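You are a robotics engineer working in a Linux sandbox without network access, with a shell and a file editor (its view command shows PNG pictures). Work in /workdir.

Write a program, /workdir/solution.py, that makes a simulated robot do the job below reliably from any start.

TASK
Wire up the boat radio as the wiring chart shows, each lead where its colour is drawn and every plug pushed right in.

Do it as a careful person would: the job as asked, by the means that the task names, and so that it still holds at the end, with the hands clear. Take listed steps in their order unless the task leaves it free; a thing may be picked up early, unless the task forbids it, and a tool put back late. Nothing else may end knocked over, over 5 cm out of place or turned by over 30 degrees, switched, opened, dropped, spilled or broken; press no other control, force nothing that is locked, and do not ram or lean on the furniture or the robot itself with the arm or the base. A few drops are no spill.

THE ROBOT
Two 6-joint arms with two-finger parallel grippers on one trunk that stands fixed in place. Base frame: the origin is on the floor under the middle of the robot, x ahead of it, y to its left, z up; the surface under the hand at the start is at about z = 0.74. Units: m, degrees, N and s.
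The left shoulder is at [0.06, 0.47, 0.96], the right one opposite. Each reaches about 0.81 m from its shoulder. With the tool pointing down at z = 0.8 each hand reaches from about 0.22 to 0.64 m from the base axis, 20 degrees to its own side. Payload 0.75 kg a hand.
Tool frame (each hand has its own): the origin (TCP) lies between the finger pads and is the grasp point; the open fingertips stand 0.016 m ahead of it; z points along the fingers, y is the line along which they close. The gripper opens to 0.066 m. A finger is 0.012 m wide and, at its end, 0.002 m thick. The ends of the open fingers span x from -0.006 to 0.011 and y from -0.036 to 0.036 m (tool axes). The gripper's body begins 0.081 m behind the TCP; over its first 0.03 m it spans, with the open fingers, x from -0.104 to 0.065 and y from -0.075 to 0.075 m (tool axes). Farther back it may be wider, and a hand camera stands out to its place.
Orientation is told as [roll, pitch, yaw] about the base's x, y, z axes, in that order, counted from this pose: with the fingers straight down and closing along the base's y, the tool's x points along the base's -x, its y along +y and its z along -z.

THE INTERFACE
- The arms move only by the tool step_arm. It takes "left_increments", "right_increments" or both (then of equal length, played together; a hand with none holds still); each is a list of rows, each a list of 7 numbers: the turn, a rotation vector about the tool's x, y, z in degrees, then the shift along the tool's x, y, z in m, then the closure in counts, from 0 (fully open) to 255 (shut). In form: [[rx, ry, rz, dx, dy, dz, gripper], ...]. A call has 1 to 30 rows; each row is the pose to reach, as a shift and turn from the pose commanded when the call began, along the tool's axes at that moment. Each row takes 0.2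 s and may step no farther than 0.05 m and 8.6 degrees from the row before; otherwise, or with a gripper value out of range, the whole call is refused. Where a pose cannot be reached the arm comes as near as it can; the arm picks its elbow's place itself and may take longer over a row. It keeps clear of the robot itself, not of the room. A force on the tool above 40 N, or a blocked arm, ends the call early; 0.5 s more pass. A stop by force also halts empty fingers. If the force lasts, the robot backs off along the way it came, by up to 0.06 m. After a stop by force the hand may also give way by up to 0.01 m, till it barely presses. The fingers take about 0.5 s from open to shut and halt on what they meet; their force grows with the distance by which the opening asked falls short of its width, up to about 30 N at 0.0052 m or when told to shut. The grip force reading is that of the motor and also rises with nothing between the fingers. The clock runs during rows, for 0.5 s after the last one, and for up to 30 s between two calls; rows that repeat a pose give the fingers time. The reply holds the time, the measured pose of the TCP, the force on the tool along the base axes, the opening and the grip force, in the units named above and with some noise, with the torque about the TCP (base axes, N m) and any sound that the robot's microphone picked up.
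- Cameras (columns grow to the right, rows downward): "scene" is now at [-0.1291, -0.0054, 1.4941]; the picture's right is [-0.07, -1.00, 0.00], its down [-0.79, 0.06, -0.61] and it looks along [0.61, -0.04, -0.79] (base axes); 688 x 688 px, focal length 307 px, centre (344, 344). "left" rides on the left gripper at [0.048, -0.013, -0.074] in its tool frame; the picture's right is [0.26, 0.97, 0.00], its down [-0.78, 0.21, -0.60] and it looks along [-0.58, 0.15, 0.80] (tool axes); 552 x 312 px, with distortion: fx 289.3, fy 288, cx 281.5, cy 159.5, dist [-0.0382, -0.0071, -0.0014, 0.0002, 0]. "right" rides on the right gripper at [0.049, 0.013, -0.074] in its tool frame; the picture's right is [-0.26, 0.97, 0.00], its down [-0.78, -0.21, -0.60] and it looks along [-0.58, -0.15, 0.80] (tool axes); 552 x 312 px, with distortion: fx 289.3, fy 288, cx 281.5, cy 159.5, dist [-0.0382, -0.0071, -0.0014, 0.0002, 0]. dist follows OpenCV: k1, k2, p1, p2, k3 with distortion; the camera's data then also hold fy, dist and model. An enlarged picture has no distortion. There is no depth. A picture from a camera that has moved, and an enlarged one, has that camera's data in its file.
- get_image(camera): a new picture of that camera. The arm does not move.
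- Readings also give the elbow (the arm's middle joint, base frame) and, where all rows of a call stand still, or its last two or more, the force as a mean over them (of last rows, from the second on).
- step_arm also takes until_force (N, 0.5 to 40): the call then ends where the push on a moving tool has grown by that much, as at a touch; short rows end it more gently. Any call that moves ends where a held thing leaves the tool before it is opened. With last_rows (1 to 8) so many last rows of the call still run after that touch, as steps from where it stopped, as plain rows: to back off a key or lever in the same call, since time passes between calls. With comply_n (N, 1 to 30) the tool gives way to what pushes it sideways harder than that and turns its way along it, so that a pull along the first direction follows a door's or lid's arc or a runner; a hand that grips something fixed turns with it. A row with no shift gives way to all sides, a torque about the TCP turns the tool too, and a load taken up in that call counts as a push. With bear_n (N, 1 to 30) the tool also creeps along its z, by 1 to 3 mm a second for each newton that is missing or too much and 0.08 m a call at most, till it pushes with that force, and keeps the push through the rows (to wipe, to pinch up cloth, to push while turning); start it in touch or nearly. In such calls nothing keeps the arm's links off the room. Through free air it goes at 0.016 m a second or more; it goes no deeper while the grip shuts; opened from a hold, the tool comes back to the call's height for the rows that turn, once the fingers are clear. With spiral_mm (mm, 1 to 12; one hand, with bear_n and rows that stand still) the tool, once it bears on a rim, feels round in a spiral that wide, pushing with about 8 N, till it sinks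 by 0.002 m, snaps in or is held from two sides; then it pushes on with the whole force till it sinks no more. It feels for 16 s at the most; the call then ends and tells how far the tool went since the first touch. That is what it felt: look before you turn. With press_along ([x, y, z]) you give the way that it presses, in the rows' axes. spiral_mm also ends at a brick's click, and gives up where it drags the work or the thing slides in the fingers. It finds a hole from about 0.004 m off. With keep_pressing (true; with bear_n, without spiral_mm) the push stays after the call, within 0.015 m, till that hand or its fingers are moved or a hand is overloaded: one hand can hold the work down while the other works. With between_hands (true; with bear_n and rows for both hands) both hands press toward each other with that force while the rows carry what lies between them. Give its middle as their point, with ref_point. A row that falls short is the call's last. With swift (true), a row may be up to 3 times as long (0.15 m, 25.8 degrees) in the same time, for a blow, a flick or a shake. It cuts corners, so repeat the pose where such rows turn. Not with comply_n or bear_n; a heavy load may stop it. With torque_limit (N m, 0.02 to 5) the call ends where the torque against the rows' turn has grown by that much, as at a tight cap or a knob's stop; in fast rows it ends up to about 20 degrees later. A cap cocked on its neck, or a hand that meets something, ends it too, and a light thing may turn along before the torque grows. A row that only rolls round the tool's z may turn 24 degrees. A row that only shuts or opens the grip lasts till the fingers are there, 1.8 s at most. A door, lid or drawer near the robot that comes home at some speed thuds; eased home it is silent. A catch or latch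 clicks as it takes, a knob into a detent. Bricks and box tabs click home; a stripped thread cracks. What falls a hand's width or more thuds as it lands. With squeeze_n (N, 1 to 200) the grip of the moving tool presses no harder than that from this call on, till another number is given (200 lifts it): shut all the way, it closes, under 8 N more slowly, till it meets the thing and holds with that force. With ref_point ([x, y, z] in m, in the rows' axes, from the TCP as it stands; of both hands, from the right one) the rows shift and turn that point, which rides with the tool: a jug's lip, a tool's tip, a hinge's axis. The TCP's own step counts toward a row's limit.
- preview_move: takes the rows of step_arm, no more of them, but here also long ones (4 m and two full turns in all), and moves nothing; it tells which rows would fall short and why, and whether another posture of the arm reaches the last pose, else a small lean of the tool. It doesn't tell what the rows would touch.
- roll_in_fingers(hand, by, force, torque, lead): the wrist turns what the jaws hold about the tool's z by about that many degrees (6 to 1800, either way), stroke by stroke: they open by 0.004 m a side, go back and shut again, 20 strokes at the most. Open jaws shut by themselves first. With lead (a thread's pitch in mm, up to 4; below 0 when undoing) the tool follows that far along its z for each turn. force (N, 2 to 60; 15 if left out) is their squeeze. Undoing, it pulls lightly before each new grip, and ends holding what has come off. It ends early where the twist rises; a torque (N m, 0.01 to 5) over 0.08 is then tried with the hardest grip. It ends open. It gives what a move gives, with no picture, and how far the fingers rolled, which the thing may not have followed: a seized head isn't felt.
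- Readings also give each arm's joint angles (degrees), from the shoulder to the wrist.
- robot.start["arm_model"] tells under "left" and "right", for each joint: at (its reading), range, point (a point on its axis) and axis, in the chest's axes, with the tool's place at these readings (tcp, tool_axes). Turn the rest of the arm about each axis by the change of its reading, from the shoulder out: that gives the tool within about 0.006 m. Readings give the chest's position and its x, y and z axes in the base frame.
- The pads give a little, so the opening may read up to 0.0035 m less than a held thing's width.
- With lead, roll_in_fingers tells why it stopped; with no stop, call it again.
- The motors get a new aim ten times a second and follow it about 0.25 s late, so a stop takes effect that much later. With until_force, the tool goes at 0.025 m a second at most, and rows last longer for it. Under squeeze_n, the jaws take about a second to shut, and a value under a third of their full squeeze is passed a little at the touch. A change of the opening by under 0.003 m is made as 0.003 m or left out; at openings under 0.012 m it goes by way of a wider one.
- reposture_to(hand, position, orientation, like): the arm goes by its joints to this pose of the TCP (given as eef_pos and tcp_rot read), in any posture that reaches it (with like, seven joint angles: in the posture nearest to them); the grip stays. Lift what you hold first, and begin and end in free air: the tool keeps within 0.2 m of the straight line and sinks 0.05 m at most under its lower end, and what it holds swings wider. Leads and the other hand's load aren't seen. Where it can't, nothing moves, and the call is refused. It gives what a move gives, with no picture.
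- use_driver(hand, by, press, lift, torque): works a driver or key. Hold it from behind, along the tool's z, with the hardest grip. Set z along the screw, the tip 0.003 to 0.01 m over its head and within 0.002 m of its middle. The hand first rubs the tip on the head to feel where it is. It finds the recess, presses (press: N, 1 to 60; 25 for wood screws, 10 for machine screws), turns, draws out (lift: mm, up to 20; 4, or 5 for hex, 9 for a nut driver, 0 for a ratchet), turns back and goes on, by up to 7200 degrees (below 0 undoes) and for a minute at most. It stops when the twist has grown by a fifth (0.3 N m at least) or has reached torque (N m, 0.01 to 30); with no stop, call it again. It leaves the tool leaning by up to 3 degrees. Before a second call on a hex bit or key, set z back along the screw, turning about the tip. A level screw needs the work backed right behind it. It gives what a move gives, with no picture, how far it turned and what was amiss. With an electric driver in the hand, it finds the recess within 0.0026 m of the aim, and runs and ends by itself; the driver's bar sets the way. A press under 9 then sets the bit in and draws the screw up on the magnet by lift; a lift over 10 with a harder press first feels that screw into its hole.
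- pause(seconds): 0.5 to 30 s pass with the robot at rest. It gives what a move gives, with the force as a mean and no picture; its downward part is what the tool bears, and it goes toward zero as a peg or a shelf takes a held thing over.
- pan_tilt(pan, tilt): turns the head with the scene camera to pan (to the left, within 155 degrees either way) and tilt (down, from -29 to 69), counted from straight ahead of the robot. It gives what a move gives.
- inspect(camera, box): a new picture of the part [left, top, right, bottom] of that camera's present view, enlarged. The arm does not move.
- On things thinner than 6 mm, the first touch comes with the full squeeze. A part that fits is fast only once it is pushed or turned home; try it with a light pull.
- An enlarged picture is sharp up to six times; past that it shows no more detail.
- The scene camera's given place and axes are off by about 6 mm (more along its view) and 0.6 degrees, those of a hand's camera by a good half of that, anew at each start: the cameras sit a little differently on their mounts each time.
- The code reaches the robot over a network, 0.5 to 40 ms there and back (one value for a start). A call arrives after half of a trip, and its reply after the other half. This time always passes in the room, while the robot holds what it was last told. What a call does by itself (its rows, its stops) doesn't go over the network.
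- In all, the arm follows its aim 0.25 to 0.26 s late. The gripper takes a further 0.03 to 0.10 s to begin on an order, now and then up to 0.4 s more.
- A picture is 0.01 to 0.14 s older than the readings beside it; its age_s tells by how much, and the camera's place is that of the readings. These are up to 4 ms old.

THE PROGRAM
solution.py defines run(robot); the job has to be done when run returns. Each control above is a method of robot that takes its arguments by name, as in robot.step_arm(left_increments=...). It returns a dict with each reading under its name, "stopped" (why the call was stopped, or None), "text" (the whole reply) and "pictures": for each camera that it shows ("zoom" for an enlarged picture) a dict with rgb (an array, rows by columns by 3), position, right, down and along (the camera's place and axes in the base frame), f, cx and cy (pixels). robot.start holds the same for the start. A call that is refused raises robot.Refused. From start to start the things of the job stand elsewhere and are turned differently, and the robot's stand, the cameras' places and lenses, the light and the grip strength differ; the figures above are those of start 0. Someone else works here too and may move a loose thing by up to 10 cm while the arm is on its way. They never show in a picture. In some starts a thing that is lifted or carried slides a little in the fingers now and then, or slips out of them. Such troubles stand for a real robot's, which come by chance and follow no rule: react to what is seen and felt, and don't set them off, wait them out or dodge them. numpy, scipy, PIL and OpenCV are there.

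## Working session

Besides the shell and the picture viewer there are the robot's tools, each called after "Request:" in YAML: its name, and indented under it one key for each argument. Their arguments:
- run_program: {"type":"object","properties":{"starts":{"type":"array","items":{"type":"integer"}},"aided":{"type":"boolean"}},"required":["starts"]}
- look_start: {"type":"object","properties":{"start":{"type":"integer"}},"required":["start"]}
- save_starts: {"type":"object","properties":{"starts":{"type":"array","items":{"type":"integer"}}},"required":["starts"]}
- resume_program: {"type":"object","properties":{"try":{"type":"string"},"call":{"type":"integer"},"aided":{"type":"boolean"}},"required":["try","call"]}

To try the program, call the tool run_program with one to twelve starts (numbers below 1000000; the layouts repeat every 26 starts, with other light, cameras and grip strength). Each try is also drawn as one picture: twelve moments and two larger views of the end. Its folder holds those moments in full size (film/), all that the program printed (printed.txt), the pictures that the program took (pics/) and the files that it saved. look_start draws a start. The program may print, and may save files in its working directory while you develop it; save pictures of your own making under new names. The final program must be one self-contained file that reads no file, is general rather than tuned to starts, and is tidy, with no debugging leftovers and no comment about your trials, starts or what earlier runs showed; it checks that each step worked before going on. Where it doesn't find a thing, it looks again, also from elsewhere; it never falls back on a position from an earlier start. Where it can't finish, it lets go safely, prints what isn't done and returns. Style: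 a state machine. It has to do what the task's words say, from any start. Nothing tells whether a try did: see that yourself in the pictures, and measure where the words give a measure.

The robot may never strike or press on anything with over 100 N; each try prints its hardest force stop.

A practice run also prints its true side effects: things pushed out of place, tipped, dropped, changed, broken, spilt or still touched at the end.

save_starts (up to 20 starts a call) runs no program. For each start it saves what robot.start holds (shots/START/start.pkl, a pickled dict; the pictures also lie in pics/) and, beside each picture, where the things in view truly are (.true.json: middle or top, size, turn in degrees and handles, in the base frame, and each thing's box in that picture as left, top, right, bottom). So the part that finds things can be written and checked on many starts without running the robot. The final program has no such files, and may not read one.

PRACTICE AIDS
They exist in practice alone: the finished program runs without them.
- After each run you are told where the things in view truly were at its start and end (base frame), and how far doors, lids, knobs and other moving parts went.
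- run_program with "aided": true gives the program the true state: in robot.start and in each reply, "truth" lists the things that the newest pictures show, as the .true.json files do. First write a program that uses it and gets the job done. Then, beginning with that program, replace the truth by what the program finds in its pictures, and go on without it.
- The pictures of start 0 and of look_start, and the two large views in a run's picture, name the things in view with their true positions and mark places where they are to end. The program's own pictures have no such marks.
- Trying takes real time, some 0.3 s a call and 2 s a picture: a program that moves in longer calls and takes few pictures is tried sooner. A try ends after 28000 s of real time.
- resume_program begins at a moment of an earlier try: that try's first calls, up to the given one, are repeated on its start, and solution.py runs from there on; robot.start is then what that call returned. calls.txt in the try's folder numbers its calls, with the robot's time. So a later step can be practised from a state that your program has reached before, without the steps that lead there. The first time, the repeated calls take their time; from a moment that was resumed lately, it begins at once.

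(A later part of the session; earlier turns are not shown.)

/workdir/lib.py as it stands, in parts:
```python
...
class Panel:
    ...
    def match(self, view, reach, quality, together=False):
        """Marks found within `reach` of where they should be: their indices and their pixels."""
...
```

```bash
cd /workdir; cp -r src old/v4; cat > br2.sh <<'EOF'
#!/bin/bash
# terse trace: one token per move
cd /workdir; for r in runs/$1*; do echo "== $r"; awk '/ take /{c=($4=="CORD"); col=substr($(5+c),1,1); cost=$(4+c); t="aside"; if (match($0,/-> S[0-9]/)) t=substr($0,RSTART+3,2); if (/RESEAT/) t=t "R"; if (c) t="CORD"; printf " %s:%s%s", $1, col, t; if (cost>=7) printf "(%s)", cost; e=0} /shove 0 N/{e++; if (e>1) printf "+"} /look_closer/{printf " LOOK"} /PRINT/&&!/chart shows/{printf " !!%s", substr($0,index($0,"PRINT")+6,60)} /STOP/{printf " STOP(%s)", substr($0,index($0,"):")+3,48)} /SOUND|SLOW|Error/{printf " %s", $0} /  gaps/{g=substr($0,13)} /  true/{t=substr($0,19); gsub(/\([^)]*\)/,"",t); if (t ~ /[a-z][1-9]/ && t!=lt) printf " [T:%s]", t; lt=t} END{print "\n" g}' $r/trace.txt | sed 's/  */ /g'; done
EOF
chmod +x br2.sh; ./br2.sh 028; grep -B3 "PRINT take" runs/028*/trace.txt | cut -c9-190; tail -22 runs/028_start16/trace.txt | cut -c1-150
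```

```text
== runs/028_start10
 44:baside 67:gaside 90 136.4 SLOW choose 9.9 90:gaside(8.2) 112:rS3 153:rS2 187:yS1 232:yS0 270:gS4 !!take: the green plug sits badly in the fingers 284:gS4 326:gS7 365:waside 389:wS5 432:wS8 469:bS6 514:bS9 !!done: all ten plugs are right in
 gaps 0:-0.2 1:1.1 2:0.4 3:0.6 4:0.3 5:-0.4 6:0.2 7:-0.4 8:-0.4 9:-0.6 loose cpu 1.1
== runs/028_start14
 44:wCORD(13.3) 61:waside(7.5) 84:bS6 127:bS9 166:raside 191:raside 214:gaside 236:yS0 282:yS1 324:gaside 346:gS7 388:gS4 427:rS2 469:rS3 508:wS5 553:wS8 !!done: all ten plugs are right in
 gaps 0:-0.1 1:1.0 2:-0.1 3:-0.0 4:0.7 5:-0.5 6:-0.3 7:0.1 8:-0.8 9:-0.5 loose cpu 1.0
== runs/028_start15
 44:waside 67:bS6 112:bS9 153:gaside 176 272.3 SLOW choose 8.3 176:gaside(7.2) 201:yaside 223:gS4 266:gS7 305:wS5 349:wS8 387:yS1 430:yS0 473:rS3 519:rS2 !!done: all ten plugs are right in
 gaps 0:-0.2 1:1.3 2:0.0 3:0.0 4:0.0 5:-0.4 6:-0.2 7:0.2 8:-0.7 9:-0.6 loose cpu 1.1
== runs/028_start16
 44:bS6 88:bS9+ 132:gaside 157:gaside 182:rS3 227:rS2 268:yS1 309:yS0 350:gS7 390:gS4 [T: y0 y0 r0 r0 g1 b0 g0 b0] 428:waside 450:wS5 [T: y0 y0 r0 r0 g1 w0 b0 g0 b0] 494:wS8 [T: y0 y0 r0 r0 g1 w0 b0 g0 w0 b0] !!done: all ten plugs are right in
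 gaps 0:1.3 1:1.1 2:-0.2 3:0.1 4:1.1 5:-0.6 6:-0.3 7:-0.2 8:-1.0 9:-0.5 loose cpu 1.0
== runs/028_start17
 44:rS3 85:rS2 !!take: the red plug is not in the fingers (they are 0.0000 m 101:rS2 139:gaside 161:gaside(7.3) 185:yS1 230:yS0 270:waside 293:bS6 337:bS9 375:gaside(7.9) 400:gS4 !!take: the green plug sits badly in the fingers 417:gS4 463:gS7 497:wS5 541:wS8 578:yS0R !!done: all ten plugs are right in
 gaps 0:0.8 1:1.4 2:0.1 3:0.2 4:0.4 5:-0.2 6:-0.2 7:0.5 8:-0.5 9:-0.2 loose cpu 1.2
== runs/028_start18
 44:gaside 67:raside 92:baside 114:baside 139:waside 161:wS5 201:wS8 238:bS6 282:bS9 320:gaside 343:gS4 384:gS7 422:yCORD(12.8) 438:yaside(7.5) 461:raside 484:rS3 522:rS2 560:yS1 607:yS0 !!done: all ten plugs are right in
 gaps 0:1.5 1:1.3 2:0.3 3:0.1 4:0.1 5:-0.4 6:-0.2 7:0.2 8:-0.0 9:-0.2 loose cpu 1.0
_start10/trace.txt- 277  449.8   fit share 0.69 moved [1.3 0.3 0.2] [0.1 2.6 0.4] w 15.0 vs truth [-11.2  -2.4   0.8] 93.0 1.1
_start10/trace.txt- 277  449.8   fit share 0.87 moved [4.1 0.2 0. ] [-0.1  5.3 -0.4] w 15.0 vs truth [-10.6  -4.9  -0.1] 92.1 -1.6
_start10/trace.txt- 277  449.8   fit share 0.93 moved [ 8.2 -0.2 -0.8] [ 0.3  6.7 -0.3] w 15.0 vs truth [-10.2  -8.7  -1.9] 92.2 -3.1
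_start10/trace.txt: 277  449.8 PRINT take: the green plug sits badly in the fingers

_start17/trace.txt-  88  129.4   fit share 0.40 moved [-0.9 -1.  -0. ] [ 0.1 -0.  -2.8] w 30.0 vs truth [11.6 -6.3 -8. ] -152.8 37.0
_start17/trace.txt-  88  129.4   fit share 0.46 moved [-1.3 -2.3 -1.8] [ 4.8 -1.8 -3.3] w 30.0 vs truth [10.8 -8.3 -6.8] -153.4 38.7
_start17/trace.txt-  88  129.4   fit share 0.43 moved [-2.2  5.5  0.2] [ 6.5 -6.   0.8] w 30.0 vs truth [ 0.5 -8.4 -0.8] -149.6 43.0
_start17/trace.txt:  94  136.4 PRINT take: the red plug is not in the fingers (they are 0.0000 m apart)

_start17/trace.txt- 410  656.0   fit share 0.77 moved [ 0.6 -0.5  2.5] [-0.   1.6 -0.2] w 15.0 vs truth [ 2.6 -4.9 -0.3] 178.0 -1.7
_start17/trace.txt- 410  656.0   fit share 0.77 moved [ 0.3 -0.4  2.8] [-0.2  2.5 -0.5] w 15.0 vs truth [ 2.5 -4.6 -0. ] 177.7 -2.6
_start17/trace.txt- 410  656.0   fit share 0.75 moved [ 0.1 -0.4  3. ] [-0.2  2.8 -0.5] w 15.0 vs truth [ 2.4 -4.4  0.1] 177.7 -2.8
_start17/trace.txt: 410  656.0 PRINT take: the green plug sits badly in the fingers
 508  815.2   fit share 0.91 moved [-0.1  0.   0.1] [ 0.1 -0.   0. ] w 14.8 vs truth [-2.9  0.  -0.5] -179.8 -0.1
 508  815.2   fit share 0.90 moved [-0.1  0.   0.1] [ 0.2 -0.1  0. ] w 14.8 vs truth [-2.9  0.  -0.5] -179.8 -0.1
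 508  815.2   fit share 0.91 moved [-0.1  0.   0.1] [ 0.2 -0.1  0. ] w 14.8 vs truth [-2.9  0.  -0.5] -179.7 -0.1
 508  815.2   locate 2 shift [ 1.1 -0.7 -1.5]
 508  815.2 enter 
 511  820.2   shove 0 N at [1.7 0.3 0.2] F [-10.  -3.   5.] w 14.8
 512  822.2   shove 10 N at [5.4 0.4 0.6] F [-8.  2.  1.] w 14.8
 512  822.2 push_home 
 513  824.7   shove 16 N at [9.3 0.1 0.5] F [-10.   2.  -1.] w 14.8
 514  827.2   shove 22 N at [10.4  0.   0.2] F [-23.   1.   4.] w 14.8
 515  829.8   shove 28 N at [13.   0.1 -0.6] F [-25.   1.   2.] w 14.8
 520  837.8   shove 16 N at [ 9.7 -0.3 -0.4] F [-14.   1.   0.] w 14.8
 521  840.3   shove 22 N at [10.4 -0.3 -0.7] F [-22.   0.   1.] w 14.8
 522  842.8   shove 28 N at [12.  -0.4 -1.1] F [-25.   1.   0.] w 14.8
 523  845.4   shove 28 N at [14.  -0.3 -1.4] F [-22.   2.  -1.] w 14.8
 523  845.4 let_go 
 526  849.5 survey 
 531  853.6   gaps 0:1.3 1:1.1 2:-0.2 3:0.1 4:1.1 5:-0.6 6:-0.3 7:-0.2 8:-1.0 9:-0.5 loose  cpu 1.0
 531  853.6   true y0(180,0) y0 r0(180,0) r0 g1(67,2) w0 b0 g0 w0(180,0) b0
 531  853.6 choose 
 531  853.6 report 
 531  853.6 PRINT done: all ten plugs are right in
```

```bash
cd /workdir && ls && wc -l src/* && cat mk.sh && cat exp.py && cat src/h_job.py
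```

```text
blobs
br.sh
br2.sh
dv.py
ev.py
exp.py
lib.py
maps.py
mk.sh
mont.py
mp.py
old
pics
runs
shots
solution.py
src
start0
t1.py
t10.py
t11.py
t12.py
t13.py
t14.py
t15.py
t16.py
t17.py
t18.py
t19.py
t2.py
t20.py
t21.py
t22.py
t23.py
t24.py
t25.py
t3.py
t4.py
t5.py
t6.py
t7.py
t8.py
t9.py
v
   143 src/a_base.py
   298 src/b_arm.py
   187 src/c_panel.py
   161 src/d_plug.py
   118 src/dev.py
   184 src/e_table.py
    46 src/f_chart.py
   345 src/g_plan.py
   441 src/h_job.py
  1923 total
#!/bin/bash
cd /workdir; cat src/[a-c]_*.py $(ls src/[d-z]_*.py 2>/dev/null) > lib.py; cat src/dev.py >> lib.py; cat lib.py ${1:-exp.py} > solution.py; python3 -c "import ast;ast.parse(open('solution.py').read())"
def run(robot): dev_run(robot, stop_after=32)


# ---------------------------------------------------------------- the job

JAW_GAP = 0.030
CARRY_Z = TABLE_Z + 0.085
HELD_WIDTHS = (0.0115, 0.0178)
GAP_NOISE, SEATED_GAP, LARGEST_GAP = 0.0006, 0.0017, 0.0025
SWING_ROWS = 6          # one swing of a hanging lead; easing over this long does not set it swinging
MOST_MOVES, MOST_TROUBLES = 50, 80
HOLD_DOUBTS = ((0.0012, [0.0015, 0.0003, 0.0015, 0.7, 3, 0.7]), (0.005, [0.002, 0.0003, 0.002, 1, 6, 1]),
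               (0.014, [0.006, 0.0003, 0.006, 1, 15, 1]))
SEARCH = 0.003 * np.array([(0, 0), (0, 1), (0, -1), (1, 0), (-1, 0), (1, 1), (-1, 1), (1, -1), (-1, -1), (0, 2), (0, -2)])
CALIBRATION = {        # beside which socket, how far before and above it; the hand's yaw, pitch and roll
    "left": [(1.5, 0.15, 0.09, 0, 18, 0), (0.3, 0.12, 0.06, 0, 30, 25), (1.5, 0.10, 0.05, -15, 22, 0),
             (2.3, 0.09, 0.04, 22, 30, 0), (3.3, 0.10, 0.04, 0, 30, -20), (4.0, 0.17, 0.05, 0, 30, 0)],
    "right": [(7.3, 0.15, 0.09, 0, 18, 0), (8.6, 0.12, 0.06, 0, 25, 25), (7.6, 0.10, 0.05, 0, 30, -25),
              (6.3, 0.09, 0.04, -22, 30, 0), (4.5, 0.10, 0.04, 0, 30, 20), (3.5, 0.17, 0.05, 0, 30, 0)]}


class Job:
    """The state machine: each state does one step, checks it and returns the next state."""

    def __init__(self, robot):
        self.robot = robot
        self.arms = {side: Arm(robot, side) for side in SIDES}
        self.wide = self.wiring = self.panel = self.planner = self.table = None
        self.move = self.hold = self.target = self.failed = None
        self.attempts, self.pushes, self.gaps_when_pushed = Counter(), Counter(), {}
        self.first_state = "clear_view"

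    def run(self):
        state = getattr(self, self.first_state)
        while state is not None:
            try:
                state = self.step(state)
            except (Trouble, self.robot.Refused, ArithmeticError, LookupError, ValueError, cv2.error) as trouble:
                print(f"{state.__name__}: {trouble}")
                self.failed = state.__name__
                self.attempts["troubles"] += 1
                state = self.recover if self.attempts["troubles"] <= MOST_TROUBLES else self.report

    def step(self, state):
        return state()

    # ------------------------------------------------ helpers

    def picture(self, box=None):
        """A picture from the scene camera, or an enlarged part of its view."""
        if box is None:
            view = View(self.robot.get_image(camera="scene")["pictures"]["scene"])
        else:
            view = View(self.robot.inspect(camera="scene", box=[int(side) for side in box])["pictures"]["zoom"])
        if self.panel is not None:
            view.pose = self.panel.geometry(self.panel.errors)[0] @ self.panel.eye.inverse() @ view.given
        return view

    def enlarged(self, xs, ys, z, count):
        """A row of enlarged pictures that together show a level rectangle of the room."""
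        corners = self.wide.project([[x, y, z] for x in xs for y in ys])
        low, high = corners.min(0), corners.max(0)
        side = max((high[0] - low[0]) / count + 8, high[1] - low[1], 116)
        top = (low[1] + high[1] - side) / 2
        return [self.picture([left, top, left + side, top + side]) for left in np.linspace(low[0], high[0] - side, count)]

    def gate(self, arm, tool):
        """A pose above this one from which the hand can swing freely."""
        raised = tool.shifted(max(0.0, CARRY_Z - tool.p[2]) * UP)
        backed = raised.shifted(-max(0.0, self.panel.frame.local(tool.p)[0] + 0.09) * self.panel.frame.R[:, 0])
        return next((pose for pose in (backed, raised, tool.shifted(0.03 * UP)) if arm.awkwardness(arm.posture(pose)) < 3), tool)

    def travel(self, arm, goal):
        """Goes up, across and down."""
        for pose in (self.gate(arm, arm.tool), self.gate(arm, goal)):
            if np.linalg.norm(pose.p - arm.tool.p) > 0.015 and np.linalg.norm(pose.p - goal.p) > 0.015:
                arm.move(pose)
        arm.move(goal)

    def park(self, arm):
        rest = Pose([0.33, 0.42 * arm.sign, 1.02], DOWN)
        if np.linalg.norm(rest.p - arm.tool.p) > 0.03:
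            (arm.move if self.panel is None else lambda pose: self.travel(arm, pose))(rest)

    def is_holding(self, arm):
        return arm.closure == 255 and HELD_WIDTHS[0] < arm.width < HELD_WIDTHS[1]

    def sight(self):
        """Finds the plug that is to be taken in the hand's picture; it may lie on a cord or sit in its socket."""
        move, view = self.move, self.move.arm.look()
        if move.in_socket:
            plug, share = fit_plug(view, move.colour, move.plug, [0.001, 0.002, 0.001, 8, 1, 1.5], 0.005)
            return Pose(plug.p, move.plug.R) if share > 0.4 else move.plug
        plug, share = fit_plug(view, move.colour, move.plug, [0.004, 0.004, 0.0003, 0.5, 1, 8], 0.009)
        plug = Pose([*plug.p[:2], PLUG_Z], heading(yaw_of(plug.R)))
        if share < 0.75:
            ray = move.plug.p - self.table.eye
            for rise in (0.003, 0.007):
                guess = move.plug.shifted(ray * rise / ray[2])
                raised, better = fit_plug(view, move.colour, guess, [0.002, 0.002, 0.002, 10, 10, 8], 0.008)
                if better > share + 0.1 and raised.p[2] > PLUG_Z + 0.001:
                    plug, share = raised, better
        if share < 0.4:
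            raise Trouble(f"the {move.colour} plug is not where it was")
        return plug

    def check_grip(self):
        arm = self.move.arm
        if not self.is_holding(arm):
            raise Trouble(f"the {self.move.colour} plug is not in the fingers (they are {arm.width:.4f} m apart)")

    def check_hold(self, view):
        """Finds how the plug sits in the fingers, first near where it sat; tells whether the picture showed it surely."""
        self.check_grip()
        guess, best = view.tool @ self.hold, 0.0
        shown = not_hidden(self.hold, view.tool.local(view.pose.p))
        for reach, doubt in HOLD_DOUBTS:
            plug, share = fit_plug(view, self.move.colour, guess, doubt, reach, shown)
            if share > max(best + 0.05, 0.6):
                self.hold, best = view.tool.inverse() @ plug, share
            if best > 0.92:
                break
        return best > 0

    def aim_at_socket(self):
        """Sets the pose that the plug is to have in its socket, if the way it is held lets it go in."""
        move = self.move
        strain, roll = self.planner.way_in(move.arm, move.socket, self.hold.inverse())
        slid = move.grip @ self.hold
        if np.isinf(strain) or abs(slid.p[0]) > 0.008 or slid.p[2] < -0.006 or abs(slid.R[2, 0]) > 0.35:
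            raise Trouble(f"the {move.colour} plug sits badly in the fingers")
        self.target = self.planner.seat(move.socket).rolled(roll)

    def laying_grip(self):
        """The tool's pose on the plug for laying it down: as it was meant to be, but higher if the plug hangs lower."""
        slid = self.move.grip @ self.hold
        sunk = -PLUG_HALF[2] - slid.apply(BODY)[:, 2].min()
        return self.move.grip.shifted([-slid.p[0], 0, max(sunk, 0.0)])

    def depth(self):
        """How far the pin is in its socket."""
        return PIN_LENGTH + self.target.local((self.move.arm.tool @ self.hold).p)[0]

    def is_at_socket(self, depth):
        """Whether the plug is in line with its socket with the pin at least this deep."""
        if self.target is None:
            return False
        return self.depth() > depth and np.linalg.norm(self.target.local((self.move.arm.tool @ self.hold).p)[1:]) < 0.02

    def tool_at(self, depth, twist=0.0):
        return self.target.ahead(depth - PIN_LENGTH).rolled(twist) @ self.hold.inverse()

    def shove(self, depth, forces, rows, twist=0.0):
        """Pushes along the pin, twisting it to and fro so that it cannot wedge; tells whether the arm balked."""
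        arm, start = self.move.arm, self.depth()
        parts = np.r_[np.linspace(0, 1, rows + 1)[1:], 1, 1]
        poses = [self.tool_at(start + (depth - start) * part, twist * np.sin(2 * np.pi * part)) for part in parts]
        reply = arm.press(poses, np.outer(np.interp(parts, (0, 0.4), forces), self.target.R[:, 0]))
        self.check_grip()
        return bool(reply["stopped"])

    def bear_on(self):
        """Pushes harder, step by step, until the plug goes no farther or the fingers slide along it."""
        arm = self.move.arm
        lever = abs(arm.forward(arm.q, True)[1][:3, 0] @ self.target.R[:, 0])
        most, force = min(28.0, 9.0 / max(lever, 0.1)), 10.0
        for _ in range(7):
            before, forces = self.depth(), (force, min(force + 6, most))
            balked = self.shove(before + 0.002, forces, 8, twist=7)
            stalled = force > 10 and self.depth() > 0.008 and self.depth() - before < 0.0006
            if balked or stalled or self.depth() > PIN_LENGTH + 0.0028:
                break
            force = forces[1]

    # ------------------------------------------------ getting ready

    def clear_view(self):
        """Finds each hand's fingers against the table, then takes the arms out of the scene camera's way."""
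        for arm in self.arms.values():
            views = [View(self.robot.start["pictures"][arm.side])]
            arm.ask_jaws(OPEN_WIDTH)
            for x, y in ((0.27, 0.27), (0.22, 0.32), (0.30, 0.36)):
                arm.move(Pose([x, y * arm.sign, 0.98], DOWN))
                views.append(arm.look())
                if arm.find_fingers(views):
                    break
            self.park(arm)
        return self.read_chart

    def read_chart(self):
        for pan, tilt in ((0, 45), (0, 30), (10, 36), (-10, 36)):
            self.robot.pan_tilt(pan=pan, tilt=tilt)
            middle = self.picture().project([0.8, 0, TABLE_Z + 0.24])
            for half, *shift in ((105, 0, 0), (75, 0, 0), (75, -40, 0), (75, 40, 0), (180, 0, 0)):
                self.wiring = read_chart(self.picture([*(middle + shift - half), *(middle + shift + half)]))
                if self.wiring:
                    print("the chart shows, from left to right:", ", ".join(self.wiring))
                    return self.find_sockets
        print("the wiring chart cannot be read")
        return self.report

    def find_sockets(self):
        self.panel = None
        self.attempts["sockets"] += 1
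        if self.attempts["sockets"] > 4:
            print("the sockets are not found")
            return self.report
        self.robot.pan_tilt(pan=(0, 0, 4, -4)[self.attempts["sockets"] - 1], tilt=49 - 4 * self.attempts["sockets"])
        self.wide = self.picture()
        views = self.enlarged((0.44, 0.64), (-0.56, 0.45), SOCKET_Z + 0.02, 4)
        frame = find_socket_row(views, Pose([0.53, 0, SOCKET_Z], np.eye(3)), 0.12)[0]
        self.panel = Panel(views, *find_socket_row(views, frame, 0.025), self.arms)
        return self.calibrate

    def calibrate(self):
        for side, arm in self.arms.items():
            used = 0
            for socket, before, above, *angles in CALIBRATION[side]:
                y = np.interp(socket, range(SOCKETS), self.panel.frame.local(self.panel.sockets)[:, 1])
                arm.move(self.panel.frame @ Pose([-before, y, above], hand_axes(*angles)))
                used += self.panel.add(arm, arm.look(), 0.015 if used else 0.035)
            self.park(arm)
            if used < 3:
                raise Trouble(f"the {side} camera does not find the devices")
        self.planner = Planner(self.arms, self.panel, self.wiring)
        return self.survey

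    # ------------------------------------------------ one move

    def survey(self):
        self.move = self.hold = self.target = None
        for arm in self.arms.values():
            self.park(arm)
        x = self.panel.frame.p[0]
        views = self.enlarged((x - 0.30, x + 0.03), self.panel.sockets[[-1, 0], 1] + [-0.13, 0.2], PLUG_Z, 3)
        self.table = Table(views, self.panel, self.wiring, {k: self.planner.seat(k) for k in range(SOCKETS)}, self.pushes)
        self.gaps_when_pushed = {**self.table.gaps, **self.gaps_when_pushed}
        self.attempts["moves"] += 1
        if self.attempts["moves"] > MOST_MOVES:
            return self.report
        lost = [colour for colour, count in self.table.unseen().items() if count == 2 or colour in self.table.begun]
        return self.look_closer if lost else self.choose

    def look_closer(self):
        """Looks for plugs that the scene camera has missed with the hands' cameras."""
        for arm, y in itertools.product(self.arms.values(), (0.38, 0.13)):
            if self.table.unseen():
                arm.ask_jaws(OPEN_WIDTH)
                arm.move(Pose([self.panel.frame.p[0] - 0.28, y * arm.sign, TABLE_Z + 0.3], DOWN))
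                self.table.add_plugs(Table([arm.look([40, 0, 512, 220])], self.panel, self.wiring, {}))
                self.park(arm)
        return self.choose

    def choose(self):
        """A plug that stands well out is pushed in at once, one that is in doubt when all else is done."""
        gaps = {k: gap for k, gap in self.table.gaps.items() if self.attempts["reseat", k] < 3}
        urgent = [k for k in gaps if gaps[k] > LARGEST_GAP]
        doubtful = [k for k in gaps if (gaps[k] > SEATED_GAP and self.pushes[k] < 2)
                    or gaps[k] > self.gaps_when_pushed[k] + GAP_NOISE]
        self.move = None if urgent else self.planner.choose(self.table)
        for k in urgent or doubtful:
            if self.move is None:
                self.attempts["reseat", k] += 1
                self.move = self.planner.reseat(k, gaps[k])
        return self.report if self.move is None else self.take_cord if self.move.by_cord else self.take

    def take(self):
        move, arm = self.move, self.move.arm
        arm.ask_jaws(JAW_GAP)
        self.travel(arm, hover_over(move.plug @ move.grip))
        plug = self.sight()
        level = Pose(plug.p, heading(yaw_of(plug.R)))
        landing = level.ahead(move.landing) @ move.grip
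        arm.move(landing.shifted(0.022 * UP), within=0.0015)
        arm.move(landing, speed=0.01)
        if move.landing:
            arm.move(level @ move.grip, speed=0.008)
        if arm.tool.p[2] - landing.p[2] > 0.008:
            raise Trouble(f"something keeps the fingers from getting round the {move.colour} plug")
        arm.set_jaws(0)
        pitch = turn([0, -np.degrees(np.arcsin(plug.R[2, 0])), 0])
        self.hold = Pose(arm.tool.local(plug.p) * [1, 0, 1], move.grip.R.T @ pitch)
        self.check_hold(arm.look())
        if move.in_socket:
            self.target = Pose((arm.tool @ self.hold).p, move.plug.R).ahead(max(self.table.gaps[move.socket], 0.0))
            return self.push_home
        if move.socket is not None:
            self.aim_at_socket()
        return self.draw_out

    def take_cord(self):
        move, arm = self.move, self.move.arm
        self.planner.relays[move.colour] += 1
        arm.ask_jaws(JAW_GAP)
        self.travel(arm, (move.plug @ move.grip).shifted(0.022 * UP))
        arm.move(move.plug.shifted(-0.001 * UP) @ move.grip, speed=0.008, within=0.0015)
        arm.set_jaws(0)
        if not 0.001 < arm.width < HELD_WIDTHS[1]:
            raise Trouble(f"the {move.colour} cord is not in the fingers")
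        self.hold = move.grip.inverse()
        return self.lay_down

    def draw_out(self):
        """Slides the plug forward from under a cord that lies across its neck."""
        move = self.move
        for reach in (0.06, 0.045, 0.03) if self.table.is_pinned(move.colour, move.plug) else ():
            plug = move.plug.ahead(reach, 0, 0.012)
            if self.panel.frame.local(plug.apply([PIN_TIP, 0, 0]))[0] < -0.008 and self.planner.strain(move.arm, plug @ move.grip) < 3:
                move.arm.move(plug @ move.grip, speed=0.012)
                break
        return self.hoist if move.tail is not None else self.lay_down if move.socket is None else self.line_up

    def hoist(self):
        """Lifts the lead clear of the others, lets its hanging plug down on a free place and pays out the cord."""
        move, arm = self.move, self.move.arm
        over_tail = self.planner.way_up(arm, move.tail)[1]
        arm.move(self.gate(arm, arm.tool))
        for pose in (self.planner.hoist_near(arm, move.plug.p), over_tail, over_tail.shifted(-0.06 * UP)):
            arm.move(pose, speed=0.028, easing=SWING_ROWS)
            self.check_grip()
        goal = move.spot or self.planner.seat(move.socket).ahead(-STAND_OFF)
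        halfway = Pose([*(0.4 * move.tail + 0.6 * goal.p)[:2], TABLE_Z + 0.29], hand_axes(yaw_of(goal.R) / 2, 45))
        if self.planner.strain(arm, halfway) < 3:
            arm.move(halfway)
        return self.lay_down if move.socket is None else self.line_up

    def lay_down(self):
        arm = self.move.arm
        self.planner.relays[self.move.colour] += not self.move.by_cord
        place = self.move.spot.shifted(0.001 * UP) @ self.laying_grip()
        self.travel(arm, place.shifted(0.02 * UP))
        arm.move(place, speed=0.01)
        return self.let_go

    def line_up(self):
        """Brings the plug down before its socket and corrects the aim by the print that the hand's camera sees."""
        arm = self.move.arm
        self.travel(arm, self.tool_at(PIN_LENGTH - STAND_OFF).shifted(APPROACH_RISE * UP))
        if not self.check_hold(arm.look()):
            raise Trouble(f"it is not clear how the {self.move.colour} plug sits in the fingers")
        self.aim_at_socket()
        arm.move(self.tool_at(-0.028).shifted(APPROACH_RISE * UP))
        arm.move(self.tool_at(-0.028), speed=0.015)
        view = arm.look()
        self.check_hold(view)
        reckoned = view.pose
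        if self.panel.locate(view, 0.008)[0]:
            self.target = Pose((reckoned @ view.pose.inverse()).apply(self.target.p), self.target.R)
        return self.enter

    def enter(self):
        arm, middle = self.move.arm, self.target
        for offset in SEARCH:
            self.target = middle.ahead(0, *offset)
            arm.move(self.tool_at(-0.012), speed=0.01)
            arm.move(self.tool_at(-0.004), speed=0.004, within=0.0008)
            self.shove(0.003, (0, 0), 4)
            self.shove(0.006, (0, 10), 5, twist=4)
            if self.depth() > 0.0033:
                return self.push_home
        raise Trouble(f"the pin does not find socket {self.move.socket + 1}")

    def push_home(self):
        """Pushes the plug in, then once more with a fresh grip, which frees it if it has wedged."""
        arm = self.move.arm
        self.pushes[self.move.socket] += 1
        self.gaps_when_pushed.pop(self.move.socket, None)
        self.bear_on()
        if self.depth() > 0.006:
            arm.set_jaws(JAW_GAP - 0.006)
            arm.move(self.tool_at(PIN_LENGTH - 0.001), speed=0.003, within=0.0015)
            arm.set_jaws(0)
            self.check_grip()
            self.target = Pose((arm.tool @ self.hold).p, self.target.R).ahead(0.001)
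            self.bear_on()
        return self.let_go

    def let_go(self):
        arm = self.move.arm
        arm.set_jaws(JAW_GAP)
        ways_out = (arm.tool.ahead(0, 0, -0.04), arm.tool.shifted(0.03 * UP))
        arm.move(next((pose for pose in ways_out if arm.posture(pose) is not None), arm.tool), speed=0.02)
        return self.survey

    # ------------------------------------------------ trouble and the end

    def recover(self):
        """Empties the hand after a step that failed, so that the table can be looked at afresh."""
        if self.planner is None:
            return self.find_sockets if self.wiring else self.clear_view
        move = self.move
        if move is None:
            return self.survey
        if not any(move is old for old in self.planner.failures):
            self.planner.failures.append(move)
        is_empty = self.hold is None or move.arm.closure < 255 or move.arm.width < 0.002
        if is_empty or move.in_socket or self.failed in ("take", "take_cord", "draw_out", "lower", "let_go") or self.is_at_socket(0.006):
            return self.let_go
        if self.failed == "hoist":
            move.spot = move.plug
            return self.lay_down
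        return self.lower if self.failed in ("put_back", "lay_down") else self.put_back

    def put_back(self):
        """Draws the plug off its socket and finds a place on the table for it."""
        move, arm = self.move, self.move.arm
        if self.is_at_socket(-0.02):
            arm.move(self.tool_at(-0.03), speed=0.01)
        move.spot = move.plug
        for _, spot in self.planner.spots(self.table, move.colour, move.plug, self.planner.places(self.table, move.colour)):
            strain, laid = self.planner.way_down(arm, spot, self.laying_grip())
            if strain < 2:
                move.spot = laid
                break
        return self.lay_down

    def lower(self):
        """Sets the plug down where it is, or as near the table as the arm gets."""
        arm = self.move.arm
        for height in np.arange(TABLE_Z + 0.025, arm.tool.p[2], 0.02):
            pose = Pose([*arm.tool.p[:2], height], self.move.plug.R @ self.move.grip.R)
            if self.planner.is_clear(pose) and arm.posture(pose) is not None:
                arm.move(pose, speed=0.015)
                break
        return self.let_go

    def report(self):
        for arm in self.arms.values():
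            with suppress(Trouble, self.robot.Refused):
                if arm.closure == 255:
                    arm.set_jaws(JAW_GAP)
                self.park(arm)
        if self.table is None:
            print("not done: no lead is plugged in")
            return None
        missing = [f"{self.wiring[k]} in socket {k + 1}" for k in range(SOCKETS) if self.table.gaps.get(k, np.inf) > LARGEST_GAP]
        print("not done: " + ", ".join(missing) if missing else "done: all ten plugs are right in")
        return None


def run(robot):
    Job(robot).run()
```

```bash
cd /workdir && cat src/a_base.py src/b_arm.py
```

```text
"""Wires the boat radio: reads the chart, then plugs in the five leads one plug at a time.

Lengths are in metres and angles in degrees unless a name says otherwise. A plug's frame has its
origin in the middle of the plug's body and its x along the pin.
"""
import itertools
from collections import Counter
from contextlib import suppress
from dataclasses import dataclass, replace
from functools import partial

import cv2
import numpy as np
from scipy.ndimage import map_coordinates, median_filter
from scipy.optimize import least_squares
from scipy.spatial.transform import Rotation

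TABLE_Z = 0.74
SOCKET_Z = TABLE_Z + 0.04
SOCKETS = 10
SIDES = {"left": 1.0, "right": -1.0}
DOWN = np.diag([-1.0, 1.0, -1.0])
UP = np.array([0.0, 0.0, 1.0])
OPEN_WIDTH = 0.0665
MOUNT_DOUBT = np.array([0.0025, 0.0025, 0.005, 0.35, 0.35, 0.35])


# ---------------------------------------------------------------- geometry

def turn(vector):
    """Rotation matrix of a rotation vector in degrees."""
    return cv2.Rodrigues(np.radians(np.asarray(vector, float)))[0]


def turn_of(matrix):
    """Rotation vector, in degrees, of a rotation matrix."""
    return Rotation.from_matrix(matrix).as_rotvec(degrees=True)


def heading(yaw):
    return turn([0, 0, yaw])


def yaw_of(axes):
    return float(np.degrees(np.arctan2(axes[1, 0], axes[0, 0])))


def wrap(angle):
    return (angle + 180.0) % 360.0 - 180.0


def hand_axes(yaw, pitch, roll=0.0):
    """Tool axes for fingers that lean forward by pitch, rolled about the level direction yaw."""
    return heading(yaw) @ turn([roll, 0, 0]) @ turn([0, -pitch, 0]) @ DOWN


class Pose:
    """A place p and axes R (as columns)."""

    def __init__(self, p, R):
        self.p, self.R = np.asarray(p, float), np.asarray(R, float)

    def __matmul__(self, other):
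        return Pose(self.p + self.R @ other.p, self.R @ other.R)

    def inverse(self):
        return Pose(-self.R.T @ self.p, self.R.T)

    def apply(self, points):
        return np.asarray(points, float) @ self.R.T + self.p

    def local(self, points):
        return (np.asarray(points, float) - self.p) @ self.R

    def shifted(self, shift):
        return Pose(self.p + shift, self.R)

    def ahead(self, x, y=0.0, z=0.0):
        return Pose(self.apply([x, y, z]), self.R)

    def rolled(self, angle):
        return Pose(self.p, self.R @ turn([angle, 0, 0]))

    def nudged(self, change):
        """Moved by change[:3] and turned by change[3:], both along its own axes."""
        return self @ Pose(change[:3], turn(change[3:]))


class View:
    """A picture with its camera; `given` is the camera's pose as read, `pose` as corrected."""

    def __init__(self, picture):
        self.rgb = np.ascontiguousarray(picture["rgb"], dtype=np.uint8)
        axes = np.array([picture["right"], picture["down"], picture["along"]], float).T
        self.given = self.pose = Pose(picture["position"], Rotation.from_matrix(axes).as_matrix())
        self.focal = np.array([picture["f"], picture.get("fy", picture["f"])], float)
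        self.centre = np.array([picture["cx"], picture["cy"]], float) - 0.5
        self.dist = np.array(picture.get("dist", np.zeros(5)), float)

    def project(self, points, pose=None):
        local = (pose or self.pose).local(points)
        flat = local[..., :2] / np.maximum(local[..., 2:], 1e-3)
        if self.dist.any():
            k1, k2, p1, p2 = self.dist[:4]
            x, y = flat[..., 0], flat[..., 1]
            r2 = np.minimum(x * x + y * y, 2.0)
            gain = 1 + k1 * r2 + k2 * r2 * r2
            flat = np.stack([x * gain + 2 * p1 * x * y + p2 * (r2 + 2 * x * x),
                             y * gain + p1 * (r2 + 2 * y * y) + 2 * p2 * x * y], -1)
        return self.centre + self.focal * flat

    def holds(self, pixels, margin=1):
        height, width = self.rgb.shape[:2]
        return ((pixels >= margin) & (pixels <= np.array([width, height]) - 1 - margin)).all(-1)

    def sample(self, grid):
        """The colours at a 2-D grid of points, and which of the points are in the picture."""
        pixels = self.project(grid).astype(np.float32)
        return cv2.remap(self.rgb, pixels, None, cv2.INTER_LINEAR), self.holds(pixels)


def mosaic(views, grid):
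    """Several pictures laid on one grid of points, each point from the picture it is deepest in."""
    image = np.zeros(grid.shape, np.uint8)
    best = np.zeros(grid.shape[:2], np.float32)
    for view in views:
        colours, seen = view.sample(grid)
        pixels = view.project(grid)
        inside = np.minimum(pixels, np.array(view.rgb.shape[1::-1]) - pixels).min(-1) * seen
        image[inside > best] = colours[inside > best]
        best = np.maximum(best, inside)
    return image, best > 0


def meet_plane(origin, directions, point, normal):
    reach = ((point - origin) @ normal) / (directions @ normal)
    return origin + directions * reach[..., None]


class Trouble(Exception):
    """A step did not work; the message says which."""


# ---------------------------------------------------------------- arms

class Arm:
    """One arm, steered in joint space so that friction and the joints' zero errors are made up for.

    `q` holds the true joint angles: the readings plus `offset`, which the calibration finds.
    """

    JOINTS = [0, 1, 3, 4, 5, 6]
    STIFFNESS = np.array([75.0, 265.0, 250.0, 70.0, 150.0, 20.0])   # N m per radian
    FRICTION = np.array([0.18, 0.85, 0.55, 0.32, 0.32, 0.35])       # lag of a moving joint

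    FINGER_EDGES = np.array([[[0.0120, 0.0440, -0.003], [0.0080, 0.0352, 0.0168]],     # of an open finger
                             [[0.0090, 0.0335, 0.0163], [-0.0018, 0.0334, 0.0167]],
                             [[-0.0018, 0.0334, 0.0167], [-0.0053, 0.0340, 0.0028]]])

    def __init__(self, robot, side):
        self.robot, self.side, self.sign = robot, side, SIDES[side]
        model = robot.start["arm_model"][side]
        chest = np.array(robot.start["chest position"])
        self.zero = np.array(model["at"])[self.JOINTS]
        self.limits = np.array(model["range"])[self.JOINTS]
        self.points = np.array(model["point"])[self.JOINTS] + chest
        axes = np.array(model["axis"])[self.JOINTS]
        self.axes = axes / np.linalg.norm(axes, axis=1, keepdims=True)
        self.rest = Pose(np.array(model["tcp"]) + chest,
                         Rotation.from_matrix(np.array(model["tool_axes"]).T).as_matrix())
        self.links = np.linalg.norm(np.diff(self.points[[1, 2, 4]], axis=0), axis=1)
        self.offset = np.zeros(6)
        self.mount_error = self.finger_error = np.zeros(6)
        self.closure = 0
        self.lag = np.stack([np.zeros(6), self.FRICTION], 1)        # per joint: sag, friction
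        self.lag_cov = np.tile(np.diag([0.3, 0.12]) ** 2, (6, 1, 1))
        self.read(robot.start)
        self.aim = self.reading.copy()
        self.mount = self.forward(self.reading).inverse() @ View(robot.start["pictures"][side]).given

    # ------------------------------------------------ kinematics

    def forward(self, q, jacobian=False):
        R, shift, axes, points = np.eye(3), np.zeros(3), [], []
        for axis, point, angle in zip(self.axes, self.points, np.radians(q - self.zero)):
            axes.append(R @ axis)
            points.append(R @ point + shift)
            R = R @ cv2.Rodrigues(axis * angle)[0]
            shift = points[-1] - R @ point
        tool = Pose(shift, R) @ self.rest
        if not jacobian:
            return tool
        axes = np.array(axes)
        return tool, np.vstack([np.cross(axes, tool.p - np.array(points)).T, axes.T])

    def inverse(self, pose, seed):
        """Joint angles near seed for a tool pose, or None."""
        q = np.array(seed, float)
        for _ in range(50):
            tool, J = self.forward(q, True)
            miss = np.r_[pose.p - tool.p, cv2.Rodrigues(pose.R @ tool.R.T)[0].ravel()]
            if np.abs(miss).max() < 2e-5:
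                return q
            step = np.degrees(np.linalg.solve(J.T @ J + 1e-6 * np.eye(6), J.T @ miss))
            q += step * min(1.0, 25.0 / np.abs(step).max())
        return None

    def to_wrist(self, pose):
        return pose.p - np.linalg.norm(self.rest.p - self.points[4]) * pose.R[:, 2] - self.points[1]

    def stretch(self, pose):
        """The share of the arm's full length that a tool pose takes."""
        return np.linalg.norm(self.to_wrist(pose)) / self.links.sum()

    def posture(self, pose):
        """The joint angles for a tool pose with the elbow up and the wrist bent down, or None."""
        if not 0.27 < self.stretch(pose) < 0.988:
            return None
        upper, fore = self.links
        out = self.to_wrist(pose)
        span = np.linalg.norm(out)

        def slope(v):
            return np.degrees(np.arctan2(v[2], np.hypot(v[0], v[1])))

        def signed(a, b, axis):
            a, b = a - axis * (a @ axis), b - axis * (b @ axis)
            return np.degrees(np.arctan2(np.cross(a, b) @ axis, a @ b))

        rest_upper, rest_fore = self.points[2] - self.points[1], self.points[4] - self.points[2]
        level = np.cross(self.axes[1], UP)
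        rest_rise = [np.degrees(np.arctan2(v[2], v @ level)) for v in (rest_upper, rest_fore)]
        rise = slope(out) + np.degrees(np.arccos((upper ** 2 + span ** 2 - fore ** 2) / (2 * upper * span)))
        fall = slope(out) - np.degrees(np.arccos((fore ** 2 + span ** 2 - upper ** 2) / (2 * fore * span)))
        q = self.zero.copy()
        q[0] += signed(level, out, self.axes[0])
        q[1] += rest_rise[0] - rise
        q[2] += rest_rise[1] - fall - (rest_rise[0] - rise)
        for joint, column in ((3, 2), (4, 2), (5, 0)):
            tool, J = self.forward(q, True)
            q[joint] = wrap(q[joint] + signed(tool.R[:, column], pose.R[:, column], J[3:, joint]))
        q = self.inverse(pose, q)
        if q is None:
            return None
        q[3:] = wrap(q[3:] if wrap(q[4]) > 0 else q[3:] * [1, -1, 1] + [180, 0, 180])
        return q if self.leeway(q) > 2 and q[4] > 5 else None

    def leeway(self, q):
        """How far the joints are from the ends of their ranges."""
        return min((q - self.limits[:, 0]).min(), (self.limits[:, 1] - q).min())

    def awkwardness(self, q):
        """Grows as a joint nears its end, the wrist comes straight or the forearm and the hand are rolled far."""
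        if q is None or self.leeway(q) < 5.5 or q[4] < 12 or abs(q[3]) > 125:
            return np.inf
        return max(0.0, 20 - q[4]) / 6 + max(0.0, abs(q[3]) - 80) / 30 + max(0.0, abs(q[5]) - 135) / 20

    # ------------------------------------------------ readings

    def read(self, reply):
        side = self.side
        place = np.array(reply[side + "_eef_pos"])
        axes = Rotation.from_euler("xyz", reply[side + "_tcp_rot"], degrees=True).as_matrix() @ DOWN
        coarse = np.array(reply[side + "_joint angles"])[self.JOINTS]
        self.reading = self.refine(coarse, Pose(place, axes), 0.06)
        self.width = float(reply[side + "_gripper_width"])
        self.force = np.array(reply.get(side + "_mean force", reply[side + "_contact_force"]), float)

    def refine(self, coarse, pose, angle_noise):
        """Joint readings are rounded; the tool's pose tells the rest."""
        tool, J = self.forward(coarse, True)
        system = np.vstack([np.radians(J[:3]) / 1e-4, J[3:] / angle_noise, np.eye(6) / 0.06])
        miss = np.r_[(pose.p - tool.p) / 1e-4, turn_of(pose.R @ tool.R.T) / angle_noise, np.zeros(6)]
        return coarse + np.linalg.lstsq(system, miss, rcond=None)[0]

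    @property
    def q(self):
        return self.reading + self.offset

    @property
    def tool(self):
        return self.forward(self.q)

    def camera_at(self, reading, offset=None, mount_error=None):
        offset = self.offset if offset is None else offset
        mount_error = self.mount_error if mount_error is None else mount_error
        return (self.forward(reading + offset) @ self.mount).nudged(mount_error)

    def look(self, box=None):
        """A picture from the hand's camera, with the camera's and the tool's true poses."""
        if box is None:
            view = View(self.robot.get_image(camera=self.side)["pictures"][self.side])
        else:
            view = View(self.robot.inspect(camera=self.side, box=box)["pictures"]["zoom"])
        view.reading = self.reading = self.refine(self.reading, view.given @ self.mount.inverse(), 0.03)
        view.pose, view.tool = self.camera_at(view.reading), self.tool
        return view

    def find_fingers(self, views):
        """Finds where the camera sits on the hand from the outline of the open, black fingers."""
        bright = np.zeros(views[0].rgb.shape[:2], bool)
        for view in views:
            level = cv2.GaussianBlur(view.rgb.max(-1).astype(np.float32), (0, 0), 0.7)
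            bright |= level > (np.median(level[:90, 150:400]) + np.percentile(level, 20)) / 2
        parts = cv2.connectedComponents(bright.astype(np.uint8))[1]
        beyond = (parts == np.bincount(parts[:40].ravel(), minlength=2)[1:].argmax() + 1).astype(np.uint8)
        gap = cv2.distanceTransform(beyond, cv2.DIST_L2, 5) - cv2.distanceTransform(1 - beyond, cv2.DIST_L2, 5)
        gap = cv2.GaussianBlur(gap - 0.5 * np.sign(gap), (0, 0), 0.8).astype(float)
        part = np.linspace(0.12, 0.88, 7)[:, None, None]
        points = (self.FINGER_EDGES[:, 0] * (1 - part) + self.FINGER_EDGES[:, 1] * part).reshape(-1, 3)
        points = np.vstack([points, points * [1, -1, 1]])

        def misses(x):
            pixels = views[0].project(points, self.mount.nudged(x * MOUNT_DOUBT))
            return map_coordinates(gap, pixels.T[::-1], order=1, mode="nearest")

        x = np.zeros(6)
        for softness in (4.0, 1.0):
            x = least_squares(lambda y: np.r_[misses(y), 0.5 * y], x, loss="soft_l1", f_scale=softness).x
        if np.mean(np.abs(misses(x)) < 1.0) < 0.8 or np.abs(x).max() > 5:
            return False
        self.mount_error = self.finger_error = x * MOUNT_DOUBT
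        return True

    def finger_misses(self, mount_error):
        """By what angles, in radians, a camera error puts the fingertips off where they were seen."""
        tips = np.vstack([self.FINGER_EDGES[1], self.FINGER_EDGES[1] * [1, -1, 1]])
        seen, guessed = (self.mount.nudged(error).local(tips) for error in (self.finger_error, mount_error))
        return (seen[:, :2] / seen[:, 2:] - guessed[:, :2] / guessed[:, 2:]).ravel()

    # ------------------------------------------------ motion

    def send(self, aims):
        """Plays motor aims (joint angles as read), one a row; returns the last reply."""
        for first in range(0, len(aims), 30):
            origin = self.forward(self.aim).inverse()
            steps = [origin @ self.forward(aim) for aim in aims[first:first + 30]]
            rows = [[*map(float, turn_of(s.R)), *map(float, s.p), int(self.closure)] for s in steps]
            reply = self.robot.step_arm(**{self.side + "_increments": rows})
            self.read(reply)
            if "out of reach" in reply["text"]:
                reply["stopped"] = reply["stopped"] or "a pose is out of reach"
            if reply["stopped"]:
                self.aim = self.reading.copy()
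                self.lag[:, 0] = 0.0
                self.lag_cov[:, 0, 0] += 1.0
                break
            self.aim = np.array(aims[first:first + 30][-1])
        return reply

    def spaced(self, aims):
        """The same way with rows put in wherever a step would be too long."""
        result, before = [], self.aim
        for aim in aims:
            step = self.forward(before).inverse() @ self.forward(aim)
            count = int(max(np.linalg.norm(step.p) / 0.04, np.linalg.norm(turn_of(step.R)) / 7.0)) + 1
            result += [before + (aim - before) * (i + 1) / count for i in range(count)]
            before = aim
        return result

    def line(self, goal, speed, easing):
        """Joint angles along a straight way of the tool point to goal, easing off over so many rows at both ends."""
        start = self.q
        a, b = self.forward(start), self.forward(goal)
        work = max(np.linalg.norm(b.p - a.p) / speed, np.linalg.norm(turn_of(a.R.T @ b.R)) / 6.0,
                   np.abs(goal - start).max() / 9.0)
        pace = np.convolve(np.r_[0.5, np.ones(max(0, int(np.ceil(work - 1.4)))), 0.6, 0.25, 0.06], np.ones(easing))
        way = []
        for part in np.cumsum(pace) / pace.sum():
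            q = start + (goal - start) * part
            for _ in range(3):
                tool, J = self.forward(q, True)
                A = J[:3, :3]
                q[:3] += np.degrees(np.linalg.solve(A.T @ A + 1e-4 * np.eye(3),
                                                    A.T @ (a.p + (b.p - a.p) * part - tool.p)))
            way.append(q)
        return way

    def follow(self, way, push=None):
        """Goes along true joint angles; each joint's aim leads by its lag, and by what push needs."""
        sag, friction = self.lag.T
        lead = np.clip(self.aim - self.reading - sag, -friction, friction) * 0.6
        anchor, sense, aims = self.q, np.zeros(6), []
        for i, q in enumerate(way):
            ahead = way[min(i + 1, len(way) - 1)] if i else way[min(2, len(way) - 1)]
            moving = np.abs(ahead - anchor) > 0.05
            sense = np.where(moving, np.sign(ahead - anchor), sense)
            anchor = np.where(np.abs(q - anchor) > 0.05, q, anchor)
            aim = q - self.offset + sag + np.where(sense != 0, sense * friction, lead)
            if push is not None:
                aim = aim + np.degrees(self.forward(q, True)[1][:3].T @ push[i] / self.STIFFNESS)
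            aims.append(aim)
        before = self.reading
        reply = self.send(self.spaced(aims))
        if not reply["stopped"] and push is None:
            self.learn(np.where((self.reading - before) * sense > 0.1, sense, 0.0), sense)
        return reply

    def learn(self, moved, asked):
        """Kalman update of each joint's sag and friction from how far it rests behind its aim."""
        self.lag_cov += np.diag([0.06, 0.015]) ** 2
        for j, behind in enumerate(self.aim - self.reading):
            H = np.array([1.0, asked[j]])
            surprise = behind - H @ self.lag[j]
            if (moved[j] or surprise * asked[j] > 0) and abs(surprise) < 2.0:
                gain = self.lag_cov[j] @ H / (H @ self.lag_cov[j] @ H + 0.1 ** 2)
                self.lag[j] += gain * surprise
                self.lag_cov[j] -= np.outer(gain, H @ self.lag_cov[j])
        self.lag[:, 1] = np.clip(self.lag[:, 1], 0.4 * self.FRICTION, 2.0 * self.FRICTION)

    def move(self, pose, speed=0.035, within=None, easing=1):
        """Takes the tool straight to a pose; with `within`, it goes on until it is that near."""
        goal = self.posture(pose)
        if goal is None:
            raise Trouble(f"the {self.side} arm cannot reach {pose.p.round(3)}")
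        for _ in range(4):
            reply = self.follow(self.line(goal, speed, easing))
            if reply["stopped"]:
                raise Trouble(f"the {self.side} arm was stopped: {reply['stopped']}")
            if within is None or np.linalg.norm(self.tool.p - pose.p) < within:
                break

    def press(self, poses, pushes):
        """Aims at one pose after the other, each a short way on, while pushing with a force for each."""
        way = [self.q]
        for pose in poses:
            q = self.inverse(pose, way[-1])
            way.append(way[-1] if q is None or np.abs(q - way[-1]).max() > 30 else q)
        return self.follow(way[1:], push=np.asarray(pushes))

    def ask_jaws(self, opening):
        """The jaws go to this width with the next move; a width of 0 shuts them."""
        self.closure = int(round(255 * np.clip(1 - opening / OPEN_WIDTH, 0, 1)))

    def set_jaws(self, opening):
        """Lets the arm come to rest, then moves the jaws alone."""
        rest = self.reading + self.lag[:, 0]
        if np.abs(self.aim - rest).max() > 2.0:
            self.send(self.spaced([self.aim + (rest - self.aim) * part for part in (0.25, 0.5, 0.75, 1.0)]))
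        self.ask_jaws(opening)
        return self.send(self.spaced([rest]) + [rest] * 2)
```

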